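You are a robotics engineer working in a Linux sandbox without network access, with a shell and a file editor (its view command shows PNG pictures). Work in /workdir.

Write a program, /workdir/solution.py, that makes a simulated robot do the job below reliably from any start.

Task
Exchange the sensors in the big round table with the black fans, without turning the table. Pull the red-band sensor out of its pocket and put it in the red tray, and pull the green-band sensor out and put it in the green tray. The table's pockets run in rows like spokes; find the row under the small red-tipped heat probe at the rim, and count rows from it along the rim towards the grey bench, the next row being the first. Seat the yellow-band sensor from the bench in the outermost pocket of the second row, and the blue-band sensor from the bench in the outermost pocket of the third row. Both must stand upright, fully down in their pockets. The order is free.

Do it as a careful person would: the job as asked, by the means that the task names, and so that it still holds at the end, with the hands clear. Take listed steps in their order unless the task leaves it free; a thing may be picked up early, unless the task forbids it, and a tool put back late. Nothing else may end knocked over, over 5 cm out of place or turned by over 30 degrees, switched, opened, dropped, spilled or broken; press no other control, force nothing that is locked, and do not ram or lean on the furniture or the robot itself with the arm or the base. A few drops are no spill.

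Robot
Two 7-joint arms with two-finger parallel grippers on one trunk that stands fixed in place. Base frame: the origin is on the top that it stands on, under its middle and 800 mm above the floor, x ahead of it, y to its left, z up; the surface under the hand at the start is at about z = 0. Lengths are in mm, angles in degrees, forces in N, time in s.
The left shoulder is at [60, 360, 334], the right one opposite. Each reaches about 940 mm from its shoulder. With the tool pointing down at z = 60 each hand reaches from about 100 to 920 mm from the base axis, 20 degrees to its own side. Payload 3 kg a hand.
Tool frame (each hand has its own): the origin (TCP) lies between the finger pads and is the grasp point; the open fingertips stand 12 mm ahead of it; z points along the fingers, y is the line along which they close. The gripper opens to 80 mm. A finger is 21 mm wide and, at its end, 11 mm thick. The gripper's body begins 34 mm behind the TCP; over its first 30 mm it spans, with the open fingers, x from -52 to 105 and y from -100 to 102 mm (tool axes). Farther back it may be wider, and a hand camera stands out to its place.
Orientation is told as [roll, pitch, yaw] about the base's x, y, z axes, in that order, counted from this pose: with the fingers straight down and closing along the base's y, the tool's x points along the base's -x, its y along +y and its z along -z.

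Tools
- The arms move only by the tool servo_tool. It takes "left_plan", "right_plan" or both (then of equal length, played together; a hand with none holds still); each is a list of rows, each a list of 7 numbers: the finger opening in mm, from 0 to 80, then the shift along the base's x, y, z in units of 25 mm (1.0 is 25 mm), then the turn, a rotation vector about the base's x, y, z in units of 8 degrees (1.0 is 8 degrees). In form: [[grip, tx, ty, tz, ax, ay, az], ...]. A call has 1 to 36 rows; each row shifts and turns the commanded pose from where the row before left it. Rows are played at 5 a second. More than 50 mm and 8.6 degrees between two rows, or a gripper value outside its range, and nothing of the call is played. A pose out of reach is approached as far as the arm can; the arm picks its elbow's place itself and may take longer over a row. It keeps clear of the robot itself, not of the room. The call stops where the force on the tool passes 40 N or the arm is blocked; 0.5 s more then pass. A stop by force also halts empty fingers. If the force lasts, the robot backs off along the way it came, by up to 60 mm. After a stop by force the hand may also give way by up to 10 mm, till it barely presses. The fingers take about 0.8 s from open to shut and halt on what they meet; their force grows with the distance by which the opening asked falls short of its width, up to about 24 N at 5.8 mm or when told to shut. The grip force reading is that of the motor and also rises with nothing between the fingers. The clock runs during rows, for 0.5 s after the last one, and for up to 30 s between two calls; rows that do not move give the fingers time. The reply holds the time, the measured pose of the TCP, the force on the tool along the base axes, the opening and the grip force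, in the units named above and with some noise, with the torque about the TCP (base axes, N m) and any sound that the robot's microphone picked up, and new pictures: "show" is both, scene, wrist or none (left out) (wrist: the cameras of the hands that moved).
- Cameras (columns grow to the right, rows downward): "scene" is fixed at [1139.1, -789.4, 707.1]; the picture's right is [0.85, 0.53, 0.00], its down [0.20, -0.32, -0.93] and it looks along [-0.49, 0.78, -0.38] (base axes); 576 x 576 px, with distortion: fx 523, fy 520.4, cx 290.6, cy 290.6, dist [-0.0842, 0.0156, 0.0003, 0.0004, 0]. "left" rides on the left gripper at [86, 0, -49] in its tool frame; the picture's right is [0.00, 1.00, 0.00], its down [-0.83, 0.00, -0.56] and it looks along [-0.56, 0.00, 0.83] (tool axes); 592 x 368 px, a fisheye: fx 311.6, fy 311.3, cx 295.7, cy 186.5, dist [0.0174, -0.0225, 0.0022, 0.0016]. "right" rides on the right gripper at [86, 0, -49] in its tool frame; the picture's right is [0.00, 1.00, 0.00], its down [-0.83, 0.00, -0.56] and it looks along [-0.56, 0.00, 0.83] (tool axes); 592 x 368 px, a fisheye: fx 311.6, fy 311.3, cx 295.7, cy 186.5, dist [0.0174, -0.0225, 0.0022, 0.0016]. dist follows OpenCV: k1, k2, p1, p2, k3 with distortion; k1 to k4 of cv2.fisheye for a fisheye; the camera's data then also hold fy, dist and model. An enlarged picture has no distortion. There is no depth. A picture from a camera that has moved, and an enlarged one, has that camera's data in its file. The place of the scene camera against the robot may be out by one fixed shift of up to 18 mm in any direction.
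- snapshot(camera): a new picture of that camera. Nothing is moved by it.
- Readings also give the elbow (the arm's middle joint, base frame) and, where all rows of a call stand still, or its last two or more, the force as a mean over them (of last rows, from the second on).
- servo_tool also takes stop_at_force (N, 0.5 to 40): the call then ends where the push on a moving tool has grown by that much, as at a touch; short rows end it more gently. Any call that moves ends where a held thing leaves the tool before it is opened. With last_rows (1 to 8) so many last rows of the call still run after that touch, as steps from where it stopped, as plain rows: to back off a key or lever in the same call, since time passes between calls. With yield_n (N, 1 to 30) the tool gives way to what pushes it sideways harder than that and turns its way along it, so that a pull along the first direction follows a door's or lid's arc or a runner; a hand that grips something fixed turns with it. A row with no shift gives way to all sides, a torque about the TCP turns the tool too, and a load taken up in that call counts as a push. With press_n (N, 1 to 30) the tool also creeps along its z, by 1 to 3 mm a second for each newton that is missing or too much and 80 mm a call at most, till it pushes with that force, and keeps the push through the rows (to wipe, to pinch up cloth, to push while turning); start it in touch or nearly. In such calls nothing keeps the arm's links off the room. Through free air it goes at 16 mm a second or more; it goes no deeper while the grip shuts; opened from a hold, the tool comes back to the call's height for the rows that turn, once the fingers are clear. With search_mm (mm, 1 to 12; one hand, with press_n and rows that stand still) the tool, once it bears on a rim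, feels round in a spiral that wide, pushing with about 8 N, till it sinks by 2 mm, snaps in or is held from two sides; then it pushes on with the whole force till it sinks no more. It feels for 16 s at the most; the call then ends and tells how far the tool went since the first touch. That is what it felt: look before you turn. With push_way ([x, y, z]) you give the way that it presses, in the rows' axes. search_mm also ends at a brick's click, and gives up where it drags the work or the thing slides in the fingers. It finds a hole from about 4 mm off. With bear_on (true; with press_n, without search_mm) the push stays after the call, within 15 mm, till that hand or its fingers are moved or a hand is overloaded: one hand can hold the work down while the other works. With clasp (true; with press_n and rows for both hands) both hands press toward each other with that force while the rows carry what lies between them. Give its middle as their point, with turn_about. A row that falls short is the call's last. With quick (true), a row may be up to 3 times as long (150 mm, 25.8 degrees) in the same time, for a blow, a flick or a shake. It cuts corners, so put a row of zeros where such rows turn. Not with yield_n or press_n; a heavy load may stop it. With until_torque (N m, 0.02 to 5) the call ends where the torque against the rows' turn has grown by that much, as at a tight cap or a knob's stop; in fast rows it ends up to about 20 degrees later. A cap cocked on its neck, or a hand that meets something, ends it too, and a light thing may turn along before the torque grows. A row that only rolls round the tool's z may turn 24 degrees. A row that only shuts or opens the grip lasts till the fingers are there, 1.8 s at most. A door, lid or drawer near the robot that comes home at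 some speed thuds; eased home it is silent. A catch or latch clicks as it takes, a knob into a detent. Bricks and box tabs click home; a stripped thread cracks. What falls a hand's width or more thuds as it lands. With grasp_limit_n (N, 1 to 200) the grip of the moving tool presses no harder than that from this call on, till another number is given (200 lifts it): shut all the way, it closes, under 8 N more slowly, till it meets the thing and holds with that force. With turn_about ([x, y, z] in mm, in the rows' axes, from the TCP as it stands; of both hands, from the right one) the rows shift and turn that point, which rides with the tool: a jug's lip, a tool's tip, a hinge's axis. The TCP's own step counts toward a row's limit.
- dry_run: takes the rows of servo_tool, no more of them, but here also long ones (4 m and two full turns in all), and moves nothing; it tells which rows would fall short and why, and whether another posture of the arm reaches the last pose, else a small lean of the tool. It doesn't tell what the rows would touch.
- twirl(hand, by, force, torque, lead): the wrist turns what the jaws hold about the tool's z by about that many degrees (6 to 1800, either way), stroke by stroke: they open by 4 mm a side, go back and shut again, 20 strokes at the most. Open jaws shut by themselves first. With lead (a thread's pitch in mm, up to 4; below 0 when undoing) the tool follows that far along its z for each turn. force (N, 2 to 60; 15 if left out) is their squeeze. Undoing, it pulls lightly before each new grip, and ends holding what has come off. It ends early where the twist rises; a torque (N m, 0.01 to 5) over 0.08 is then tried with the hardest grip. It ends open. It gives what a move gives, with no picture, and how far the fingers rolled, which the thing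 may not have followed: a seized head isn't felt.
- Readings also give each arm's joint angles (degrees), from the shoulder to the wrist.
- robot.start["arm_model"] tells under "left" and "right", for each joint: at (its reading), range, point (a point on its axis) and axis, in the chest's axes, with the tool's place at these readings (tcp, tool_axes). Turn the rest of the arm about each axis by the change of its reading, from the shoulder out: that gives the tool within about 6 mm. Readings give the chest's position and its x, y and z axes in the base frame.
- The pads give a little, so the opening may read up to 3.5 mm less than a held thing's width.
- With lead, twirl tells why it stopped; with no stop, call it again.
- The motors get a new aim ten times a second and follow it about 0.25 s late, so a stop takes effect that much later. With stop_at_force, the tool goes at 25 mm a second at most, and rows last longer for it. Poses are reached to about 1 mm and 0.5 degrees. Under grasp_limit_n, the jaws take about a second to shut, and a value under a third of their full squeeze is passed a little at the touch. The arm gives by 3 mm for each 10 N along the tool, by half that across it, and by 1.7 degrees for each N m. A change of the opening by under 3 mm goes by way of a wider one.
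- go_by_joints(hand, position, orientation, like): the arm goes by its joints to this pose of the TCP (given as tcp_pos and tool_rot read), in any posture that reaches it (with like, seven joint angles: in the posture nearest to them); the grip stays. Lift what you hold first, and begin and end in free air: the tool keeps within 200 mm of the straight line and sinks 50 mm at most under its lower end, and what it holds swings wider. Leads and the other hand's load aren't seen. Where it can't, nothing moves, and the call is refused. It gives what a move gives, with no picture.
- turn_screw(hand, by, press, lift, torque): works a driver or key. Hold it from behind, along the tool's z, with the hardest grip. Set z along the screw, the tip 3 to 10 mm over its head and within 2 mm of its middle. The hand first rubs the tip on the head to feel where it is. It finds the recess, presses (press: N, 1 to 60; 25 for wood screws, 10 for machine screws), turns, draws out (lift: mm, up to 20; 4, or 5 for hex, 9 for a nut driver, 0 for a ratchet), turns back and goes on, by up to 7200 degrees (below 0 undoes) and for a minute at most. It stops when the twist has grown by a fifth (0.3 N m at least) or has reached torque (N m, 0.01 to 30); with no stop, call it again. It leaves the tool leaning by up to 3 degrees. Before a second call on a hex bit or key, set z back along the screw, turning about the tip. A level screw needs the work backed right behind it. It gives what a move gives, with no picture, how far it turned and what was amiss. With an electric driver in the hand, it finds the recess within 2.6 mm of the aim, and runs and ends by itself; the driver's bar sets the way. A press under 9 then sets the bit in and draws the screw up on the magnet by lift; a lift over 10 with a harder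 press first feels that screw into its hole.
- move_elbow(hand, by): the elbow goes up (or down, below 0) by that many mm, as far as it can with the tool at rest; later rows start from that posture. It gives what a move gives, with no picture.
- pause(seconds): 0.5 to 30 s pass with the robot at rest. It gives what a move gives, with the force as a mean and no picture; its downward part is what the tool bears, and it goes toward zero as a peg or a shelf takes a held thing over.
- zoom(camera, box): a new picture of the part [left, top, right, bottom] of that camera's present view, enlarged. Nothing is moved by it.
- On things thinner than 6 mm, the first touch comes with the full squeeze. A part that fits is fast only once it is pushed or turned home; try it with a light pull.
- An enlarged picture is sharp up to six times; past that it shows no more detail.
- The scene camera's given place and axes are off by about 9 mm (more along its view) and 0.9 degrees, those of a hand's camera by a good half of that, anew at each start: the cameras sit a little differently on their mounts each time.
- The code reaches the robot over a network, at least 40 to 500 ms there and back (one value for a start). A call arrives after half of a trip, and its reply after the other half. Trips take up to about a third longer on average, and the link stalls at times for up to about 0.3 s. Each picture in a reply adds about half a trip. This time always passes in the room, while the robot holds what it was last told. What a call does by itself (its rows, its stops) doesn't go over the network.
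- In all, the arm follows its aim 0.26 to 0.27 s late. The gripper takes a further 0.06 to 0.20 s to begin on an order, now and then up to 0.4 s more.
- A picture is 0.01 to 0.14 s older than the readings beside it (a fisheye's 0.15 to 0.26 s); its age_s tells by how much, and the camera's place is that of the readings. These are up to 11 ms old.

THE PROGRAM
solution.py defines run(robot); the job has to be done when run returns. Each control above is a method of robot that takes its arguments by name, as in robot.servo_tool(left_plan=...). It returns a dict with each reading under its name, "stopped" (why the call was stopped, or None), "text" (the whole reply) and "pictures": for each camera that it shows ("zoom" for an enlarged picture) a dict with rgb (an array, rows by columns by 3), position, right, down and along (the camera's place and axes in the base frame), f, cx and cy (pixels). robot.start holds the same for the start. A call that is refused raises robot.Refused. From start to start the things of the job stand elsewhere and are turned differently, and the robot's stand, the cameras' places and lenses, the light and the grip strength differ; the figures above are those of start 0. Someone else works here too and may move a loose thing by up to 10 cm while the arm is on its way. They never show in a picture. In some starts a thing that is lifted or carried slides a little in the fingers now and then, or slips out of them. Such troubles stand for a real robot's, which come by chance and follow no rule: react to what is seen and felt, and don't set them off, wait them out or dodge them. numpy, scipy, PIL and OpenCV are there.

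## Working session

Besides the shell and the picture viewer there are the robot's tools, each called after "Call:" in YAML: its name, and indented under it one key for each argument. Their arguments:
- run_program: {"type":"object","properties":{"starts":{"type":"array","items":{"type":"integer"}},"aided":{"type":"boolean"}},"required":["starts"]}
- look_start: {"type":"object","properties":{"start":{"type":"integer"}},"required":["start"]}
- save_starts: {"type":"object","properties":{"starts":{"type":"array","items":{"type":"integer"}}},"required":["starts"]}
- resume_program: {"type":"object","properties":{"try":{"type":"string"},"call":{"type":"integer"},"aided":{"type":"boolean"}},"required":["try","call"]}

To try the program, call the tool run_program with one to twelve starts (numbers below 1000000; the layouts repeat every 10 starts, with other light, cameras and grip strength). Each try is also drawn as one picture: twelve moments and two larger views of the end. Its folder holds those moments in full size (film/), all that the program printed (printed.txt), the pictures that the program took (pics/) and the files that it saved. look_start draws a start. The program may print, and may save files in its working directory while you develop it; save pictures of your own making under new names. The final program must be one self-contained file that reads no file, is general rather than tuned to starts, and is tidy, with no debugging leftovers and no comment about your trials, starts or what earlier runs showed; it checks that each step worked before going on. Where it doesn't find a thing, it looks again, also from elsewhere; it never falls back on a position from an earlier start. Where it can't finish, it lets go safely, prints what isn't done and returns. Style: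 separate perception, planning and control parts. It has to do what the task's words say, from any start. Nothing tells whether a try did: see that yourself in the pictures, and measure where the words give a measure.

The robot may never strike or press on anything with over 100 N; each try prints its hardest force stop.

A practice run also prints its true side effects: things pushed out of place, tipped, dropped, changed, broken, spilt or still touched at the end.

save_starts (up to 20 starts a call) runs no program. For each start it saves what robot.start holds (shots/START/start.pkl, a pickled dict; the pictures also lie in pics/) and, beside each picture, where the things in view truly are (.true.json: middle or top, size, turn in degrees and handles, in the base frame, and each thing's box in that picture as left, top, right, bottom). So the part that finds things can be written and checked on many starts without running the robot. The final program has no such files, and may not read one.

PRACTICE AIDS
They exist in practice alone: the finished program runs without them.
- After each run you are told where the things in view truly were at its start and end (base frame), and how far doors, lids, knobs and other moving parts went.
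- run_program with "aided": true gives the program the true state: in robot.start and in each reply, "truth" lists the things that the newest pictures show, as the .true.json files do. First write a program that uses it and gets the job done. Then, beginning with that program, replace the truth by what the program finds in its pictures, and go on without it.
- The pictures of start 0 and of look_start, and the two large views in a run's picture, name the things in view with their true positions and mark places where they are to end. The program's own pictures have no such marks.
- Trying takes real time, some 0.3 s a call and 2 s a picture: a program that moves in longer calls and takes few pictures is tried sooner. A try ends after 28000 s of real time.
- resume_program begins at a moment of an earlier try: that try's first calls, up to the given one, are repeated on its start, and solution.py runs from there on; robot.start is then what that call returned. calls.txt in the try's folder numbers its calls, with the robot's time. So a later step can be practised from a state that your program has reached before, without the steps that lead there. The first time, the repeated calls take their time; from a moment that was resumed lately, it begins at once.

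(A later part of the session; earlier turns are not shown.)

Call:
run_program:
  starts: [150,151,152,153,154,155,156,157,158,159]

```text
start 150: the program ran to its end; ended at 325 s after 180 calls; force stops 0; side effects: none; picture: runs/034_start150/film.png
truly, at the start (base frame, mm): red-band sensor middle [961.0, 304.0, 142.0], turned -41.0 degrees; red sorting tray middle [551.0, 79.0, 16.0], turned 38.0 degrees; green-band sensor middle [820.0, 521.0, 142.0], turned -70.0 degrees; green sorting tray middle [131.0, 170.0, 15.0], turned -67.0 degrees; yellow-band sensor middle [359.0, 236.0, 18.0], turned -78.0 degrees; fifth outer pocket top [901.0, 367.0, 124.0], turned -142.0 degrees; blue-band sensor middle [396.0, 187.0, 18.0], turned 65.0 degrees; fourth outer pocket top [853.0, 440.0, 124.0], turned -152.0 degrees; main switch middle [518.0, -30.0, 65.0], turned to 90.0 degrees (shut 0.0, open 90.0); fan switch middle [518.0, -95.0, 65.0], turned to 0.0 degrees (shut 0.0, open 120.0); belt switch middle [518.0, -163.0, 65.0], turned to 0.0 degrees (shut -50.0, open 50.0); work carrier middle [560.0, 791.0, 93.0], turned -155.0 degrees; pocket bar middle [315.0, 370.0, 6.0], turned -90.0 degrees
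truly, at the end (base frame, mm): red-band sensor middle [555.0, 84.0, 11.0], turned 10.0 degrees; red sorting tray middle [551.0, 79.0, 16.0], turned 38.0 degrees; green-band sensor middle [134.0, 170.0, 22.0], turned 83.0 degrees; green sorting tray middle [131.0, 170.0, 15.0], turned -67.0 degrees; yellow-band sensor middle [901.0, 367.0, 142.0], turned 128.0 degrees; fifth outer pocket top [901.0, 367.0, 124.0], turned -142.0 degrees; blue-band sensor middle [853.0, 440.0, 142.0], turned -62.0 degrees; fourth outer pocket top [853.0, 440.0, 124.0], turned -152.0 degrees; tester contact arm middle [442.0, -392.0, 99.0], turned to 150.0 degrees (shut 0.0, open 150.0); home button middle [518.0, -333.0, 57.0], slid to -0.0 (shut 0.0, open 4.0); test button middle [442.0, -528.0, 42.0], slid to -0.0 (shut 0.0, open 4.0); work carrier middle [279.0, -320.0, 37.0], turned -90.0 degrees; index button middle [518.0, -287.0, 57.0], slid to -0.0 (shut 0.0, open 4.0); sensor tester middle [460.0, -485.0, 46.0], turned -90.0 degrees; emergency stop button middle [600.0, -310.0, 80.0], slid to 0.0 (shut 0.0, open 8.0); table direction switch middle [518.0, -230.0, 65.0], turned to 0.0 degrees (shut 0.0, open 90.0)
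truly, parts that move: main switch turns from 0 (shut) to 90 (open) degrees: 90 at the start, 90 to 90 on the way, 90 at the end; fan switch turns from 0 (shut) to 120 (open) degrees: 0 at the start, 0 to 0 on the way, 0 at the end; belt switch turns from -50 (shut) to 50 (open) degrees: 0 at the start, 0 to 0 on the way, 0 at the end; tester contact arm turns from 0 (shut) to 150 (open) degrees: 150 at the start, 150 to 150 on the way, 150 at the end; home button slides from 0 (shut) to 4 (open) mm: -0 at the start, -0 to -0 on the way, -0 at the end; test button slides from 0 (shut) to 4 (open) mm: -0 at the start, -0 to -0 on the way, -0 at the end; index button slides from 0 (shut) to 4 (open) mm: -0 at the start, -0 to -0 on the way, -0 at the end; emergency stop button slides from 0 (shut) to 8 (open) mm: 0 at the start, 0 to 0 on the way, 0 at the end
Done: red-band sensor in its tray.
Done: green-band sensor in its tray.
Done: yellow-band sensor seated in row 2.
Done: blue-band sensor seated in row 3.

start 151: the program ran to its end; ended at 401 s after 188 calls; force stops 0; side effects: none; picture: runs/034_start151/film.png
truly, at the start (base frame, mm): red-band sensor middle [961.0, 304.0, 142.0], turned -41.0 degrees; red sorting tray middle [389.0, 123.0, 15.0], turned 100.0 degrees; green-band sensor middle [819.0, 521.0, 142.0], turned -70.0 degrees; green sorting tray middle [157.0, 7.0, 15.0], turned 87.0 degrees; yellow-band sensor middle [583.0, 355.0, 18.0], turned -32.0 degrees; fifth outer pocket top [901.0, 367.0, 124.0], turned -142.0 degrees; blue-band sensor middle [605.0, 230.0, 18.0], turned 18.0 degrees; fourth outer pocket top [853.0, 440.0, 124.0], turned -152.0 degrees; pocket bar middle [315.0, 370.0, 6.0], turned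 -90.0 degrees; main switch middle [518.0, -30.0, 65.0], turned to 90.0 degrees (shut 0.0, open 90.0); fan switch middle [518.0, -95.0, 65.0], turned to 0.0 degrees (shut 0.0, open 120.0); pocket bar middle [245.0, 370.0, 6.0], turned -90.0 degrees; belt switch middle [518.0, -163.0, 65.0], turned to 0.0 degrees (shut -50.0, open 50.0); table direction switch middle [518.0, -230.0, 65.0], turned to 0.0 degrees (shut 0.0, open 90.0); reset button middle [579.0, -235.0, 57.0], slid to -0.0 (shut 0.0, open 4.0)
truly, at the end (base frame, mm): red-band sensor middle [393.0, 128.0, 10.0], turned -101.0 degrees; red sorting tray middle [389.0, 123.0, 15.0], turned 100.0 degrees; green-band sensor middle [153.0, 2.0, 10.0], turned -107.0 degrees; green sorting tray middle [157.0, 7.0, 15.0], turned 87.0 degrees; yellow-band sensor middle [901.0, 367.0, 142.0], turned 128.0 degrees; fifth outer pocket top [901.0, 367.0, 124.0], turned -142.0 degrees; blue-band sensor middle [852.0, 440.0, 142.0], turned -62.0 degrees; fourth outer pocket top [853.0, 440.0, 124.0], turned -152.0 degrees; tester contact arm middle [442.0, -392.0, 99.0], turned to 150.0 degrees (shut 0.0, open 150.0); home button middle [518.0, -333.0, 57.0], slid to -0.0 (shut 0.0, open 4.0); test button middle [442.0, -528.0, 42.0], slid to -0.0 (shut 0.0, open 4.0); work carrier middle [279.0, -320.0, 37.0], turned -90.0 degrees; sensor tester middle [460.0, -485.0, 46.0], turned -90.0 degrees; index button middle [518.0, -287.0, 57.0], slid to -0.0 (shut 0.0, open 4.0); pocket bar middle [315.0, 370.0, 6.0], turned -90.0 degrees; emergency stop button middle [600.0, -310.0, 80.0], slid to 0.0 (shut 0.0, open 8.0)
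truly, parts that move: main switch turns from 0 (shut) to 90 (open) degrees: 90 at the start, 90 to 90 on the way, 90 at the end; fan switch turns from 0 (shut) to 120 (open) degrees: 0 at the start, 0 to 0 on the way, 0 at the end; belt switch turns from -50 (shut) to 50 (open) degrees: 0 at the start, 0 to 0 on the way, 0 at the end; table direction switch turns from 0 (shut) to 90 (open) degrees: 0 at the start, 0 to 0 on the way, 0 at the end; reset button slides from 0 (shut) to 4 (open) mm: -0 at the start, -0 to -0 on the way, -0 at the end; tester contact arm turns from 0 (shut) to 150 (open) degrees: 150 at the start, 150 to 150 on the way, 150 at the end; home button slides from 0 (shut) to 4 (open) mm: -0 at the start, -0 to -0 on the way, -0 at the end; test button slides from 0 (shut) to 4 (open) mm: -0 at the start, -0 to -0 on the way, -0 at the end
Done: red-band sensor in its tray.
Done: green-band sensor in its tray.
Done: yellow-band sensor seated in row 2.
Done: blue-band sensor seated in row 3.

start 152: the program ran to its end; ended at 366 s after 197 calls; force stops 0; side effects: none; picture: runs/034_start152/film.png
truly, at the start (base frame, mm): red-band sensor middle [961.0, 254.0, 142.0], turned -41.0 degrees; red sorting tray middle [567.0, 112.0, 15.0], turned 132.0 degrees; green-band sensor middle [819.0, 471.0, 142.0], turned -70.0 degrees; green sorting tray middle [345.0, 35.0, 15.0], turned -90.0 degrees; yellow-band sensor middle [412.0, 76.0, 18.0], turned 150.0 degrees; fifth outer pocket top [901.0, 317.0, 124.0], turned -142.0 degrees; blue-band sensor middle [398.0, 170.0, 18.0], turned -105.0 degrees; fourth outer pocket top [853.0, 390.0, 124.0], turned -152.0 degrees; main switch middle [518.0, -80.0, 65.0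], turned to 90.0 degrees (shut 0.0, open 90.0); fan switch middle [518.0, -145.0, 65.0], turned to 0.0 degrees (shut 0.0, open 120.0); belt switch middle [518.0, -213.0, 65.0], turned to 0.0 degrees (shut -50.0, open 50.0); table direction switch middle [518.0, -280.0, 65.0], turned to 0.0 degrees (shut 0.0, open 90.0); work carrier middle [560.0, 742.0, 93.0], turned -155.0 degrees; reset button middle [579.0, -285.0, 57.0], slid to -0.0 (shut 0.0, open 4.0); emergency stop button middle [600.0, -360.0, 80.0], slid to 0.0 (shut 0.0, open 8.0); index button middle [518.0, -337.0, 57.0], slid to -0.0 (shut 0.0, open 4.0)
truly, at the end (base frame, mm): red-band sensor middle [562.0, 115.0, 10.0], turned -53.0 degrees; red sorting tray middle [567.0, 112.0, 15.0], turned 132.0 degrees; green-band sensor middle [348.0, 28.0, 10.0], turned 61.0 degrees; green sorting tray middle [345.0, 35.0, 15.0], turned -90.0 degrees; yellow-band sensor middle [901.0, 316.0, 142.0], turned -52.0 degrees; fifth outer pocket top [901.0, 317.0, 124.0], turned -142.0 degrees; blue-band sensor middle [853.0, 391.0, 142.0], turned 118.0 degrees; fourth outer pocket top [853.0, 390.0, 124.0], turned -152.0 degrees; tester contact arm middle [442.0, -442.0, 99.0], turned to 150.0 degrees (shut 0.0, open 150.0); home button middle [518.0, -383.0, 57.0], slid to -0.0 (shut 0.0, open 4.0); index button middle [518.0, -337.0, 57.0], slid to -0.0 (shut 0.0, open 4.0); work carrier middle [279.0, -370.0, 37.0], turned -90.0 degrees; table direction switch middle [518.0, -280.0, 65.0], turned to 0.0 degrees (shut 0.0, open 90.0); emergency stop button middle [600.0, -360.0, 80.0], slid to 0.0 (shut 0.0, open 8.0); test button middle [442.0, -578.0, 42.0], slid to -0.0 (shut 0.0, open 4.0); dusting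 brush middle [410.0, -342.0, 8.0], turned -90.0 degrees
truly, parts that move: main switch turns from 0 (shut) to 90 (open) degrees: 90 at the start, 90 to 90 on the way, 90 at the end; fan switch turns from 0 (shut) to 120 (open) degrees: 0 at the start, 0 to 0 on the way, 0 at the end; belt switch turns from -50 (shut) to 50 (open) degrees: 0 at the start, 0 to 0 on the way, 0 at the end; table direction switch turns from 0 (shut) to 90 (open) degrees: 0 at the start, 0 to 0 on the way, 0 at the end; reset button slides from 0 (shut) to 4 (open) mm: -0 at the start, -0 to -0 on the way, -0 at the end; emergency stop button slides from 0 (shut) to 8 (open) mm: 0 at the start, 0 to 0 on the way, 0 at the end; index button slides from 0 (shut) to 4 (open) mm: -0 at the start, -0 to -0 on the way, -0 at the end; tester contact arm turns from 0 (shut) to 150 (open) degrees: 150 at the start, 150 to 150 on the way, 150 at the end
yellow-band sensor: it has slid too far to be carried safely
Done: red-band sensor in its tray.
Done: green-band sensor in its tray.
Done: yellow-band sensor seated in row 2.
Done: blue-band sensor seated in row 3.

start 153: the program ran to its end; ended at 421 s after 196 calls; force stops 0; side effects: none; picture: runs/034_start153/film.png
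truly, at the start (base frame, mm): red-band sensor middle [961.0, 354.0, 142.0], turned -41.0 degrees; red sorting tray middle [443.0, 214.0, 15.0], turned -166.0 degrees; green-band sensor middle [820.0, 571.0, 142.0], turned -70.0 degrees; green sorting tray middle [120.0, 127.0, 15.0], turned -159.0 degrees; yellow-band sensor middle [367.0, 550.0, 18.0], turned 54.0 degrees; fifth outer pocket top [901.0, 417.0, 124.0], turned -142.0 degrees; blue-band sensor middle [536.0, 491.0, 18.0], turned 95.0 degrees; fourth outer pocket top [853.0, 490.0, 124.0], turned -152.0 degrees; main switch middle [518.0, 20.0, 65.0], turned to 90.0 degrees (shut 0.0, open 90.0); fan switch middle [518.0, -45.0, 65.0], turned to 0.0 degrees (shut 0.0, open 120.0); belt switch middle [518.0, -113.0, 65.0], turned to 0.0 degrees (shut -50.0, open 50.0); table direction switch middle [518.0, -180.0, 65.0], turned to 0.0 degrees (shut 0.0, open 90.0); reset button middle [579.0, -185.0, 57.0], slid to -0.0 (shut 0.0, open 4.0); pocket bar middle [315.0, 420.0, 6.0], turned -90.0 degrees; bench scale middle [335.0, -35.0, 9.0], turned -90.0 degrees; pocket bar middle [245.0, 420.0, 6.0], turned -90.0 degrees
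truly, at the end (base frame, mm): red-band sensor middle [446.0, 219.0, 10.0], turned 169.0 degrees; red sorting tray middle [443.0, 214.0, 15.0], turned -166.0 degrees; green-band sensor middle [120.0, 123.0, 22.0], turned 37.0 degrees; green sorting tray middle [120.0, 127.0, 15.0], turned -159.0 degrees; yellow-band sensor middle [900.0, 417.0, 142.0], turned -52.0 degrees; fifth outer pocket top [901.0, 417.0, 124.0], turned -142.0 degrees; blue-band sensor middle [854.0, 489.0, 142.0], turned -62.0 degrees; fourth outer pocket top [853.0, 490.0, 124.0], turned -152.0 degrees; tester contact arm middle [442.0, -342.0, 99.0], turned to 150.0 degrees (shut 0.0, open 150.0); test button middle [442.0, -478.0, 42.0], slid to -0.0 (shut 0.0, open 4.0); sensor tester middle [460.0, -435.0, 46.0], turned -90.0 degrees; home button middle [518.0, -283.0, 57.0], slid to -0.0 (shut 0.0, open 4.0); work carrier middle [279.0, -270.0, 37.0], turned -90.0 degrees; index button middle [518.0, -237.0, 57.0], slid to -0.0 (shut 0.0, open 4.0); emergency stop button middle [600.0, -260.0, 80.0], slid to 0.0 (shut 0.0, open 8.0); folded cleaning cloth middle [290.0, -500.0, 8.0], turned -90.0 degrees
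truly, parts that move: main switch turns from 0 (shut) to 90 (open) degrees: 90 at the start, 90 to 90 on the way, 90 at the end; fan switch turns from 0 (shut) to 120 (open) degrees: 0 at the start, 0 to 0 on the way, 0 at the end; belt switch turns from -50 (shut) to 50 (open) degrees: 0 at the start, 0 to 0 on the way, 0 at the end; table direction switch turns from 0 (shut) to 90 (open) degrees: 0 at the start, 0 to 0 on the way, 0 at the end; reset button slides from 0 (shut) to 4 (open) mm: -0 at the start, -0 to -0 on the way, -0 at the end; tester contact arm turns from 0 (shut) to 150 (open) degrees: 150 at the start, 150 to 150 on the way, 150 at the end; test button slides from 0 (shut) to 4 (open) mm: -0 at the start, -0 to -0 on the way, -0 at the end; home button slides from 0 (shut) to 4 (open) mm: -0 at the start, -0 to -0 on the way, -0 at the end
Done: red-band sensor in its tray.
Done: green-band sensor in its tray.
Done: yellow-band sensor seated in row 2.
Done: blue-band sensor seated in row 3.

start 154: the program ran to its end; ended at 322 s after 187 calls; force stops 0; side effects: none; picture: runs/034_start154/film.png
truly, at the start (base frame, mm): red-band sensor middle [961.0, 304.0, 142.0], turned -41.0 degrees; red sorting tray middle [524.0, 119.0, 15.0], turned 47.0 degrees; green-band sensor middle [820.0, 521.0, 142.0], turned -70.0 degrees; green sorting tray middle [375.0, 199.0, 15.0], turned 8.0 degrees; yellow-band sensor middle [628.0, 206.0, 18.0], turned -5.0 degrees; fifth outer pocket top [901.0, 367.0, 124.0], turned -142.0 degrees; blue-band sensor middle [415.0, 297.0, 18.0], turned 133.0 degrees; fourth outer pocket top [853.0, 440.0, 124.0], turned -152.0 degrees; main switch middle [518.0, -30.0, 65.0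], turned to 90.0 degrees (shut 0.0, open 90.0); fan switch middle [518.0, -95.0, 65.0], turned to 0.0 degrees (shut 0.0, open 120.0); belt switch middle [518.0, -163.0, 65.0], turned to 0.0 degrees (shut -50.0, open 50.0); table direction switch middle [518.0, -230.0, 65.0], turned to 0.0 degrees (shut 0.0, open 90.0); bench scale middle [335.0, -85.0, 9.0], turned -90.0 degrees; reset button middle [579.0, -235.0, 57.0], slid to -0.0 (shut 0.0, open 4.0); index button middle [518.0, -287.0, 57.0], slid to -0.0 (shut 0.0, open 4.0); emergency stop button middle [600.0, -310.0, 80.0], slid to 0.0 (shut 0.0, open 8.0)
truly, at the end (base frame, mm): red-band sensor middle [522.0, 115.0, 10.0], turned 23.0 degrees; red sorting tray middle [524.0, 119.0, 15.0], turned 47.0 degrees; green-band sensor middle [375.0, 203.0, 10.0], turned 38.0 degrees; green sorting tray middle [375.0, 199.0, 15.0], turned 8.0 degrees; yellow-band sensor middle [901.0, 366.0, 142.0], turned 129.0 degrees; fifth outer pocket top [901.0, 367.0, 124.0], turned -142.0 degrees; blue-band sensor middle [853.0, 441.0, 142.0], turned -62.0 degrees; fourth outer pocket top [853.0, 440.0, 124.0], turned -152.0 degrees; tester contact arm middle [442.0, -392.0, 99.0], turned to 150.0 degrees (shut 0.0, open 150.0); home button middle [518.0, -333.0, 57.0], slid to -0.0 (shut 0.0, open 4.0); test button middle [442.0, -528.0, 42.0], slid to -0.0 (shut 0.0, open 4.0); work carrier middle [279.0, -320.0, 37.0], turned -90.0 degrees; sensor tester middle [460.0, -485.0, 46.0], turned -90.0 degrees; index button middle [518.0, -287.0, 57.0], slid to -0.0 (shut 0.0, open 4.0); emergency stop button middle [600.0, -310.0, 80.0], slid to 0.0 (shut 0.0, open 8.0); table direction switch middle [518.0, -230.0,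 65.0], turned to 0.0 degrees (shut 0.0, open 90.0)
truly, parts that move: main switch turns from 0 (shut) to 90 (open) degrees: 90 at the start, 90 to 90 on the way, 90 at the end; fan switch turns from 0 (shut) to 120 (open) degrees: 0 at the start, 0 to 0 on the way, 0 at the end; belt switch turns from -50 (shut) to 50 (open) degrees: 0 at the start, 0 to 0 on the way, 0 at the end; table direction switch turns from 0 (shut) to 90 (open) degrees: 0 at the start, 0 to 0 on the way, 0 at the end; reset button slides from 0 (shut) to 4 (open) mm: -0 at the start, -0 to -0 on the way, -0 at the end; index button slides from 0 (shut) to 4 (open) mm: -0 at the start, -0 to -0 on the way, -0 at the end; emergency stop button slides from 0 (shut) to 8 (open) mm: 0 at the start, 0 to 0 on the way, 0 at the end; tester contact arm turns from 0 (shut) to 150 (open) degrees: 150 at the start, 150 to 150 on the way, 150 at the end
Done: red-band sensor in its tray.
Done: green-band sensor in its tray.
Done: yellow-band sensor seated in row 2.
Done: blue-band sensor seated in row 3.

start 155: the program ran to its end; ended at 310 s after 182 calls; force stops 0; side effects: none; picture: runs/034_start155/film.png
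truly, at the start (base frame, mm): red-band sensor middle [961.0, 204.0, 142.0], turned -41.0 degrees; red sorting tray middle [481.0, 125.0, 15.0], turned 82.0 degrees; green-band sensor middle [819.0, 421.0, 142.0], turned -70.0 degrees; green sorting tray middle [379.0, -21.0, 15.0], turned 151.0 degrees; yellow-band sensor middle [418.0, 370.0, 18.0], turned -160.0 degrees; fifth outer pocket top [901.0, 267.0, 124.0], turned -142.0 degrees; blue-band sensor middle [443.0, 232.0, 18.0], turned 27.0 degrees; fourth outer pocket top [853.0, 340.0, 124.0], turned -152.0 degrees; main switch middle [518.0, -130.0, 65.0], turned to 90.0 degrees (shut 0.0, open 90.0); fan switch middle [518.0, -195.0, 65.0], turned to 0.0 degrees (shut 0.0, open 120.0); work carrier middle [560.0, 692.0, 93.0], turned -155.0 degrees; belt switch middle [518.0, -263.0, 65.0], turned to 0.0 degrees (shut -50.0, open 50.0)
truly, at the end (base frame, mm): red-band sensor middle [490.0, 128.0, 10.0], turned 113.0 degrees; red sorting tray middle [482.0, 125.0, 15.0], turned 82.0 degrees; green-band sensor middle [384.0, -21.0, 10.0], turned 120.0 degrees; green sorting tray middle [379.0, -21.0, 15.0], turned 151.0 degrees; yellow-band sensor middle [900.0, 268.0, 142.0], turned 129.0 degrees; fifth outer pocket top [901.0, 267.0, 124.0], turned -142.0 degrees; blue-band sensor middle [853.0, 340.0, 142.0], turned -62.0 degrees; fourth outer pocket top [853.0, 340.0, 124.0], turned -152.0 degrees; tester contact arm middle [442.0, -492.0, 99.0], turned to 150.0 degrees (shut 0.0, open 150.0); home button middle [518.0, -433.0, 57.0], slid to -0.0 (shut 0.0, open 4.0); index button middle [518.0, -387.0, 57.0], slid to -0.0 (shut 0.0, open 4.0); table direction switch middle [518.0, -330.0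, 65.0], turned to 0.0 degrees (shut 0.0, open 90.0); work carrier middle [279.0, -420.0, 37.0], turned -90.0 degrees; emergency stop button middle [600.0, -410.0, 80.0], slid to 0.0 (shut 0.0, open 8.0); belt switch middle [518.0, -263.0, 65.0], turned to 0.0 degrees (shut -50.0, open 50.0); dusting brush middle [410.0, -392.0, 8.0], turned -90.0 degrees
truly, parts that move: main switch turns from 0 (shut) to 90 (open) degrees: 90 at the start, 90 to 90 on the way, 90 at the end; fan switch turns from 0 (shut) to 120 (open) degrees: 0 at the start, 0 to 0 on the way, 0 at the end; belt switch turns from -50 (shut) to 50 (open) degrees: 0 at the start, 0 to 0 on the way, 0 at the end; tester contact arm turns from 0 (shut) to 150 (open) degrees: 150 at the start, 150 to 150 on the way, 150 at the end; home button slides from 0 (shut) to 4 (open) mm: -0 at the start, -0 to -0 on the way, -0 at the end; index button slides from 0 (shut) to 4 (open) mm: -0 at the start, -0 to -0 on the way, -0 at the end; table direction switch turns from 0 (shut) to 90 (open) degrees: 0 at the start, 0 to 0 on the way, 0 at the end; emergency stop button slides from 0 (shut) to 8 (open) mm: 0 at the start, 0 to 0 on the way, 0 at the end
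Done: red-band sensor in its tray.
Done: green-band sensor in its tray.
Done: yellow-band sensor seated in row 2.
Done: blue-band sensor seated in row 3.

start 156: the program ran to its end; ended at 345 s after 185 calls; force stops 0; side effects: none; picture: runs/034_start156/film.png
truly, at the start (base frame, mm): red-band sensor middle [961.0, 204.0, 142.0], turned -41.0 degrees; red sorting tray middle [479.0, 17.0, 15.0], turned -128.0 degrees; green-band sensor middle [819.0, 421.0, 142.0], turned -70.0 degrees; green sorting tray middle [427.0, 177.0, 15.0], turned -52.0 degrees; yellow-band sensor middle [523.0, 247.0, 18.0], turned 100.0 degrees; fifth outer pocket top [901.0, 267.0, 124.0], turned -142.0 degrees; blue-band sensor middle [582.0, 242.0, 18.0], turned -21.0 degrees; fourth outer pocket top [853.0, 340.0, 124.0], turned -152.0 degrees; main switch middle [518.0, -130.0, 65.0], turned to 90.0 degrees (shut 0.0, open 90.0); fan switch middle [518.0, -195.0, 65.0], turned to 0.0 degrees (shut 0.0, open 120.0); work carrier middle [560.0, 691.0, 93.0], turned -155.0 degrees; belt switch middle [518.0, -263.0, 65.0], turned to 0.0 degrees (shut -50.0, open 50.0); table direction switch middle [518.0, -330.0, 65.0], turned to 0.0 degrees (shut 0.0, open 90.0); reset button middle [579.0, -335.0, 57.0], slid to -0.0 (shut 0.0, open 4.0); bench scale middle [335.0, -185.0, 9.0], turned -90.0 degrees; pocket bar middle [315.0, 270.0, 6.0], turned -90.0 degrees
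truly, at the end (base frame, mm): red-band sensor middle [476.0, 11.0, 10.0], turned 54.0 degrees; red sorting tray middle [479.0, 17.0, 15.0], turned -128.0 degrees; green-band sensor middle [419.0, 176.0, 10.0], turned -82.0 degrees; green sorting tray middle [427.0, 177.0, 15.0], turned -52.0 degrees; yellow-band sensor middle [902.0, 266.0, 142.0], turned 128.0 degrees; fifth outer pocket top [901.0, 267.0, 124.0], turned -142.0 degrees; blue-band sensor middle [854.0, 341.0, 142.0], turned 118.0 degrees; fourth outer pocket top [853.0, 340.0, 124.0], turned -152.0 degrees; tester contact arm middle [442.0, -492.0, 99.0], turned to 150.0 degrees (shut 0.0, open 150.0); home button middle [518.0, -433.0, 57.0], slid to -0.0 (shut 0.0, open 4.0); work carrier middle [560.0, 691.0, 93.0], turned -155.0 degrees; index button middle [518.0, -387.0, 57.0], slid to -0.0 (shut 0.0, open 4.0); table direction switch middle [518.0, -330.0, 65.0], turned to 0.0 degrees (shut 0.0, open 90.0); work carrier middle [279.0, -420.0, 37.0], turned -90.0 degrees; emergency stop button middle [600.0, -410.0, 80.0], slid to 0.0 (shut 0.0, open 8.0); belt switch middle [518.0, -263.0, 65.0], turned to 0.0 degrees (shut -50.0, open 50.0)
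truly, parts that move: main switch turns from 0 (shut) to 90 (open) degrees: 90 at the start, 90 to 90 on the way, 90 at the end; fan switch turns from 0 (shut) to 120 (open) degrees: 0 at the start, 0 to 0 on the way, 0 at the end; belt switch turns from -50 (shut) to 50 (open) degrees: 0 at the start, 0 to 0 on the way, 0 at the end; table direction switch turns from 0 (shut) to 90 (open) degrees: 0 at the start, 0 to 0 on the way, 0 at the end; reset button slides from 0 (shut) to 4 (open) mm: -0 at the start, -0 to -0 on the way, -0 at the end; tester contact arm turns from 0 (shut) to 150 (open) degrees: 150 at the start, 150 to 150 on the way, 150 at the end; home button slides from 0 (shut) to 4 (open) mm: -0 at the start, -0 to -0 on the way, -0 at the end; index button slides from 0 (shut) to 4 (open) mm: -0 at the start, -0 to -0 on the way, -0 at the end
Done: red-band sensor in its tray.
Done: green-band sensor in its tray.
Done: yellow-band sensor seated in row 2.
Done: blue-band sensor seated in row 3.

start 157: the program ran to its end; ended at 308 s after 176 calls; force stops 0; side effects: none; picture: runs/034_start157/film.png
truly, at the start (base frame, mm): red-band sensor middle [961.0, 354.0, 142.0], turned -41.0 degrees; red sorting tray middle [547.0, 133.0, 16.0], turned -149.0 degrees; green-band sensor middle [820.0, 571.0, 142.0], turned -70.0 degrees; green sorting tray middle [115.0, 159.0, 15.0], turned 113.0 degrees; yellow-band sensor middle [349.0, 222.0, 18.0], turned -42.0 degrees; fifth outer pocket top [901.0, 417.0, 124.0], turned -142.0 degrees; blue-band sensor middle [326.0, 562.0, 18.0], turned 5.0 degrees; fourth outer pocket top [853.0, 490.0, 124.0], turned -152.0 degrees; main switch middle [518.0, 20.0, 65.0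], turned to 90.0 degrees (shut 0.0, open 90.0); fan switch middle [518.0, -45.0, 65.0], turned to 0.0 degrees (shut 0.0, open 120.0); belt switch middle [518.0, -113.0, 65.0], turned to 0.0 degrees (shut -50.0, open 50.0); table direction switch middle [518.0, -180.0, 65.0], turned to 0.0 degrees (shut 0.0, open 90.0); pocket bar middle [315.0, 420.0, 6.0], turned -90.0 degrees; reset button middle [579.0, -185.0, 57.0], slid to -0.0 (shut 0.0, open 4.0); bench scale middle [335.0, -35.0, 9.0], turned -90.0 degrees
truly, at the end (base frame, mm): red-band sensor middle [542.0, 140.0, 10.0], turned 7.0 degrees; red sorting tray middle [547.0, 133.0, 16.0], turned -149.0 degrees; green-band sensor middle [116.0, 162.0, 22.0], turned 24.0 degrees; green sorting tray middle [114.0, 159.0, 15.0], turned 113.0 degrees; yellow-band sensor middle [900.0, 416.0, 142.0], turned 129.0 degrees; fifth outer pocket top [901.0, 417.0, 124.0], turned -142.0 degrees; blue-band sensor middle [852.0, 491.0, 142.0], turned 118.0 degrees; fourth outer pocket top [853.0, 490.0, 124.0], turned -152.0 degrees; tester contact arm middle [442.0, -342.0, 99.0], turned to 150.0 degrees (shut 0.0, open 150.0); test button middle [442.0, -478.0, 42.0], slid to -0.0 (shut 0.0, open 4.0); sensor tester middle [460.0, -435.0, 46.0], turned -90.0 degrees; home button middle [518.0, -283.0, 57.0], slid to -0.0 (shut 0.0, open 4.0); work carrier middle [279.0, -270.0, 37.0], turned -90.0 degrees; index button middle [518.0, -237.0, 57.0], slid to -0.0 (shut 0.0, open 4.0); emergency stop button middle [600.0, -260.0, 80.0], slid to 0.0 (shut 0.0, open 8.0); folded cleaning cloth middle [290.0, -500.0, 8.0], turned -90.0 degrees
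truly, parts that move: main switch turns from 0 (shut) to 90 (open) degrees: 90 at the start, 90 to 90 on the way, 90 at the end; fan switch turns from 0 (shut) to 120 (open) degrees: 0 at the start, 0 to 0 on the way, 0 at the end; belt switch turns from -50 (shut) to 50 (open) degrees: 0 at the start, 0 to 0 on the way, 0 at the end; table direction switch turns from 0 (shut) to 90 (open) degrees: 0 at the start, 0 to 0 on the way, 0 at the end; reset button slides from 0 (shut) to 4 (open) mm: -0 at the start, -0 to -0 on the way, -0 at the end; tester contact arm turns from 0 (shut) to 150 (open) degrees: 150 at the start, 150 to 150 on the way, 150 at the end; test button slides from 0 (shut) to 4 (open) mm: -0 at the start, -0 to -0 on the way, -0 at the end; home button slides from 0 (shut) to 4 (open) mm: -0 at the start, -0 to -0 on the way, -0 at the end
Done: red-band sensor in its tray.
Done: green-band sensor in its tray.
Done: yellow-band sensor seated in row 2.
Done: blue-band sensor seated in row 3.

start 158: the program ran to its end; ended at 357 s after 181 calls; force stops 0; side effects: none; picture: runs/034_start158/film.png
truly, at the start (base frame, mm): red-band sensor middle [911.0, 304.0, 142.0], turned -41.0 degrees; red sorting tray middle [489.0, 159.0, 15.0], turned 135.0 degrees; green-band sensor middle [770.0, 521.0, 142.0], turned -70.0 degrees; green sorting tray middle [289.0, 191.0, 15.0], turned 93.0 degrees; yellow-band sensor middle [535.0, 408.0, 18.0], turned -83.0 degrees; fifth outer pocket top [851.0, 367.0, 124.0], turned -142.0 degrees; blue-band sensor middle [565.0, 333.0, 18.0], turned 143.0 degrees; fourth outer pocket top [803.0, 440.0, 124.0], turned -152.0 degrees; main switch middle [468.0, -30.0, 65.0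], turned to 90.0 degrees (shut 0.0, open 90.0); fan switch middle [468.0, -95.0, 65.0], turned to 0.0 degrees (shut 0.0, open 120.0); belt switch middle [468.0, -163.0, 65.0], turned to 0.0 degrees (shut -50.0, open 50.0); table direction switch middle [468.0, -230.0, 65.0], turned to 0.0 degrees (shut 0.0, open 90.0); reset button middle [529.0, -235.0, 57.0], slid to -0.0 (shut 0.0, open 4.0); bench scale middle [285.0, -85.0, 9.0], turned -90.0 degrees; index button middle [468.0, -287.0, 57.0], slid to -0.0 (shut 0.0, open 4.0); work carrier middle [510.0, 791.0, 93.0], turned -155.0 degrees
truly, at the end (base frame, mm): red-band sensor middle [489.0, 149.0, 10.0], turned 124.0 degrees; red sorting tray middle [489.0, 159.0, 15.0], turned 135.0 degrees; green-band sensor middle [292.0, 193.0, 22.0], turned 79.0 degrees; green sorting tray middle [289.0, 191.0, 15.0], turned 93.0 degrees; yellow-band sensor middle [852.0, 366.0, 142.0], turned 128.0 degrees; fifth outer pocket top [851.0, 367.0, 124.0], turned -142.0 degrees; blue-band sensor middle [802.0, 440.0, 142.0], turned 118.0 degrees; fourth outer pocket top [803.0, 440.0, 124.0], turned -152.0 degrees; tester contact arm middle [392.0, -392.0, 99.0], turned to 150.0 degrees (shut 0.0, open 150.0); home button middle [468.0, -333.0, 57.0], slid to -0.0 (shut 0.0, open 4.0); emergency stop button middle [550.0, -310.0, 80.0], slid to 0.0 (shut 0.0, open 8.0); test button middle [392.0, -528.0, 42.0], slid to -0.0 (shut 0.0, open 4.0); index button middle [468.0, -287.0, 57.0], slid to -0.0 (shut 0.0, open 4.0); sensor tester middle [410.0, -485.0, 46.0], turned -90.0 degrees; table direction switch middle [468.0, -230.0, 65.0], turned to 0.0 degrees (shut 0.0, open 90.0); work carrier middle [229.0, -320.0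, 37.0], turned -90.0 degrees
truly, parts that move: main switch turns from 0 (shut) to 90 (open) degrees: 90 at the start, 90 to 90 on the way, 90 at the end; fan switch turns from 0 (shut) to 120 (open) degrees: 0 at the start, 0 to 0 on the way, 0 at the end; belt switch turns from -50 (shut) to 50 (open) degrees: 0 at the start, 0 to 0 on the way, 0 at the end; table direction switch turns from 0 (shut) to 90 (open) degrees: 0 at the start, 0 to 0 on the way, 0 at the end; reset button slides from 0 (shut) to 4 (open) mm: -0 at the start, -0 to -0 on the way, -0 at the end; index button slides from 0 (shut) to 4 (open) mm: -0 at the start, -0 to -0 on the way, -0 at the end; tester contact arm turns from 0 (shut) to 150 (open) degrees: 150 at the start, 150 to 150 on the way, 150 at the end; home button slides from 0 (shut) to 4 (open) mm: -0 at the start, -0 to -0 on the way, -0 at the end
Done: red-band sensor in its tray.
Done: green-band sensor in its tray.
Done: yellow-band sensor seated in row 2.
Done: blue-band sensor seated in row 3.

start 159: the program ran to its end; ended at 316 s after 175 calls; force stops 0; side effects: none; picture: runs/034_start159/film.png
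truly, at the start (base frame, mm): red-band sensor middle [938.0, 266.0, 138.0], turned -127.0 degrees; red sorting tray middle [619.0, 201.0, 15.0], turned 106.0 degrees; green-band sensor middle [819.0, 471.0, 142.0], turned -70.0 degrees; green sorting tray middle [376.0, 113.0, 15.0], turned -88.0 degrees; yellow-band sensor middle [415.0, 250.0, 18.0], turned 138.0 degrees; fifth outer pocket top [901.0, 317.0, 124.0], turned -142.0 degrees; blue-band sensor middle [396.0, 289.0, 18.0], turned -17.0 degrees; fourth outer pocket top [853.0, 390.0, 124.0], turned -152.0 degrees; tester contact arm middle [442.0, -442.0, 99.0], turned to 150.0 degrees (shut 0.0, open 150.0); test button middle [442.0, -578.0, 42.0], slid to -0.0 (shut 0.0, open 4.0); home button middle [518.0, -383.0, 57.0], slid to -0.0 (shut 0.0, open 4.0); emergency stop button middle [600.0, -360.0, 80.0], slid to 0.0 (shut 0.0, open 8.0); sensor tester middle [460.0, -535.0, 46.0], turned -90.0 degrees; index button middle [518.0, -337.0, 57.0], slid to -0.0 (shut 0.0, open 4.0); pocket bar middle [315.0, 320.0, 6.0], turned -90.0 degrees; table direction switch middle [518.0, -280.0, 65.0], turned to 0.0 degrees (shut 0.0, open 90.0)
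truly, at the end (base frame, mm): red-band sensor middle [615.0, 204.0, 18.0], turned -172.0 degrees; red sorting tray middle [619.0, 201.0, 15.0], turned 106.0 degrees; green-band sensor middle [369.0, 118.0, 10.0], turned -118.0 degrees; green sorting tray middle [376.0, 113.0, 15.0], turned -88.0 degrees; yellow-band sensor middle [900.0, 318.0, 142.0], turned -51.0 degrees; fifth outer pocket top [901.0, 317.0, 124.0], turned -142.0 degrees; blue-band sensor middle [852.0, 390.0, 142.0], turned 118.0 degrees; fourth outer pocket top [853.0, 390.0, 124.0], turned -152.0 degrees; tester contact arm middle [442.0, -442.0, 99.0], turned to 150.0 degrees (shut 0.0, open 150.0); home button middle [518.0, -383.0, 57.0], slid to -0.0 (shut 0.0, open 4.0); index button middle [518.0, -337.0, 57.0], slid to -0.0 (shut 0.0, open 4.0); work carrier middle [279.0, -370.0, 37.0], turned -90.0 degrees; table direction switch middle [518.0, -280.0, 65.0], turned to 0.0 degrees (shut 0.0, open 90.0); emergency stop button middle [600.0, -360.0, 80.0], slid to 0.0 (shut 0.0, open 8.0); test button middle [442.0, -578.0, 42.0], slid to -0.0 (shut 0.0, open 4.0); dusting brush middle [410.0, -342.0, 8.0], turned -90.0 degrees
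truly, parts that move: tester contact arm turns from 0 (shut) to 150 (open) degrees: 150 at the start, 150 to 150 on the way, 150 at the end; test button slides from 0 (shut) to 4 (open) mm: -0 at the start, -0 to -0 on the way, -0 at the end; home button slides from 0 (shut) to 4 (open) mm: -0 at the start, -0 to -0 on the way, -0 at the end; emergency stop button slides from 0 (shut) to 8 (open) mm: 0 at the start, 0 to 0 on the way, 0 at the end; index button slides from 0 (shut) to 4 (open) mm: -0 at the start, -0 to -0 on the way, -0 at the end; table direction switch turns from 0 (shut) to 90 (open) degrees: 0 at the start, 0 to 0 on the way, 0 at the end; main switch turns from 0 (shut) to 90 (open) degrees: 90 at the start, 90 to 90 on the way, 90 at the end; fan switch turns from 0 (shut) to 120 (open) degrees: 0 at the start, 0 to 0 on the way, 0 at the end
Done: red-band sensor in its tray.
Done: green-band sensor in its tray.
Done: yellow-band sensor seated in row 2.
Done: blue-band sensor seated in row 3.
```

```bash
cd /workdir && python3 - <<'E'
from PIL import Image, ImageDraw
import glob, json, numpy as np
W,H=355,221
rows=[]
for s in range(150,160):
    d=f'runs/034_start{s}/pics/'
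    L=sorted(glob.glob(d+'*_left.png'))[-4:]
    rows.append((s,L))
for k in (0,1):
    im=Image.new('RGB',(W*4,H*5))
    for r,(s,L) in enumerate(rows[5*k:5*k+5]):
        for c,f in enumerate(L):
            p=Image.open(f).convert('RGB').resize((W,H),Image.LANCZOS)
            ImageDraw.Draw(p).text((4,4),f'{s} {f.split("/")[-1]}',fill=(255,255,0))
            im.paste(p,(W*c,H*r))
    im.save(f'dev/ends034_{k}.png')
E
cmp solution.py runs/034_start159/solution.py && echo "solution.py is the tested file"
```

```text
solution.py is the tested file
```

View /workdir/dev/ends034_0.png

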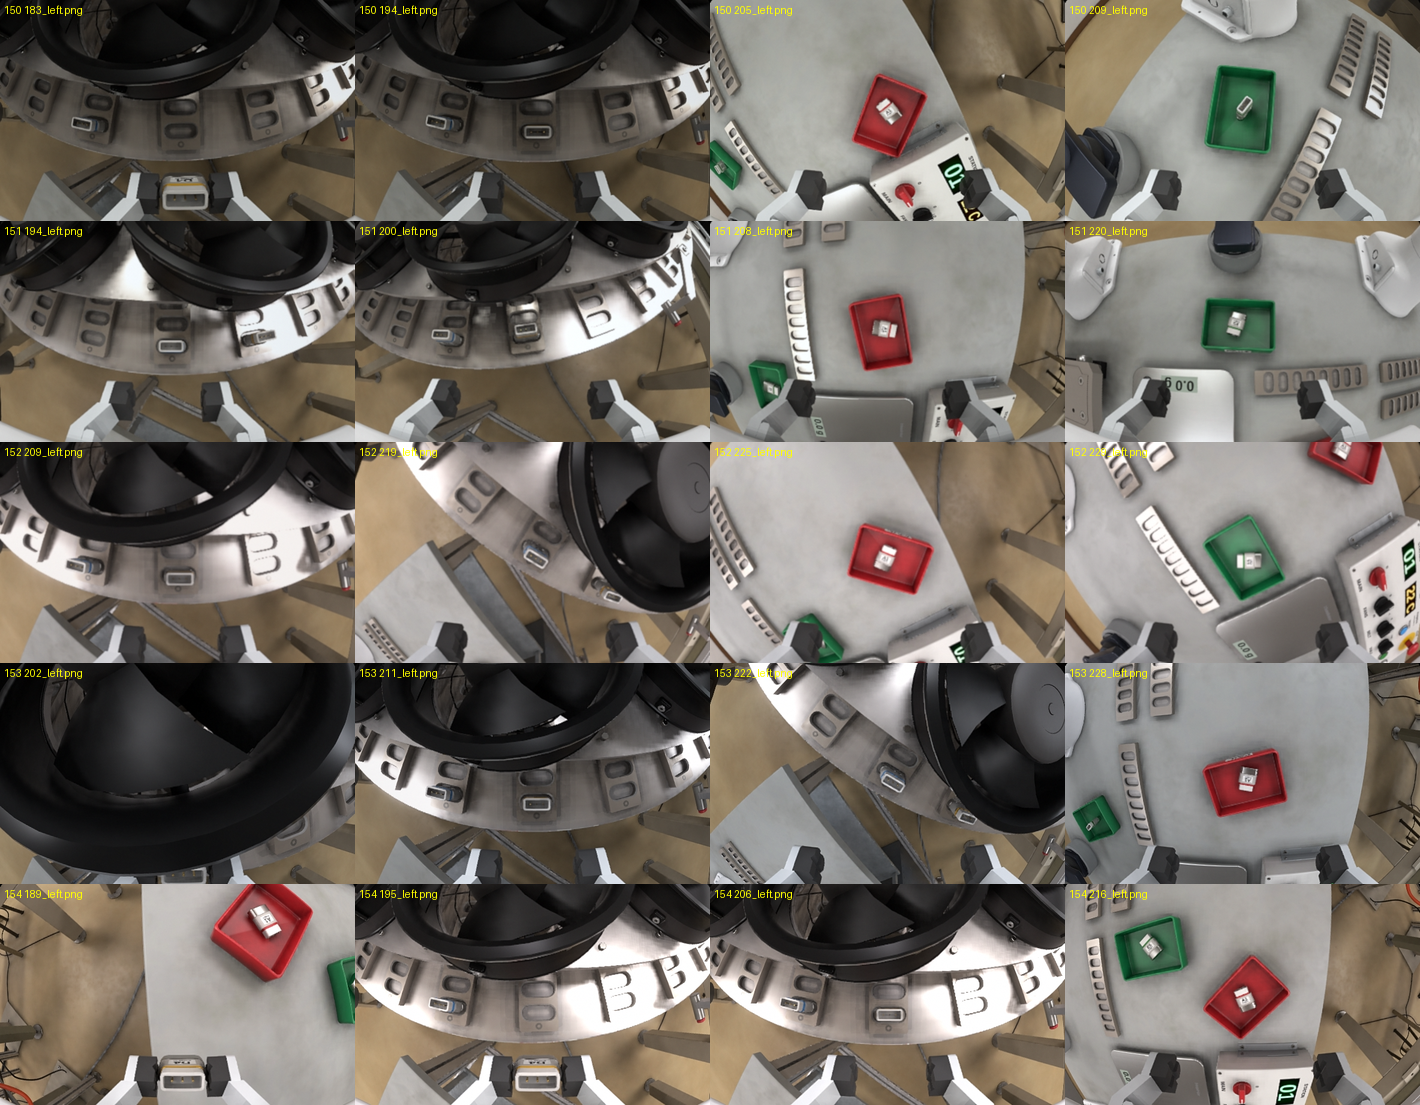

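View /workdir/dev/ends034_1.png

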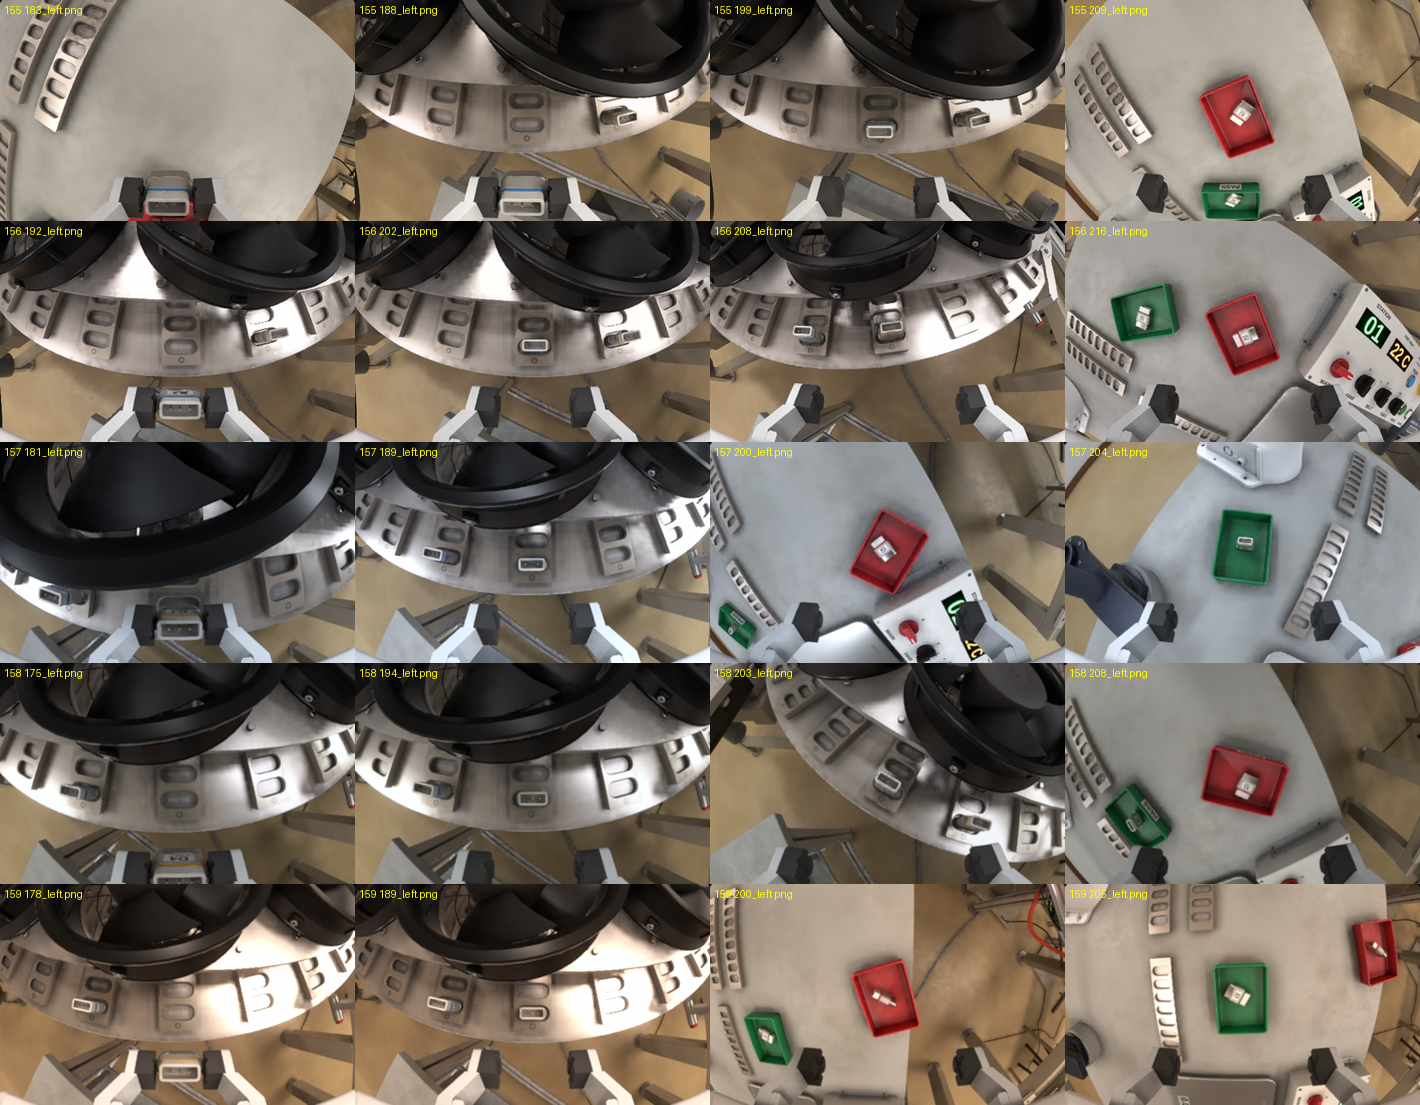

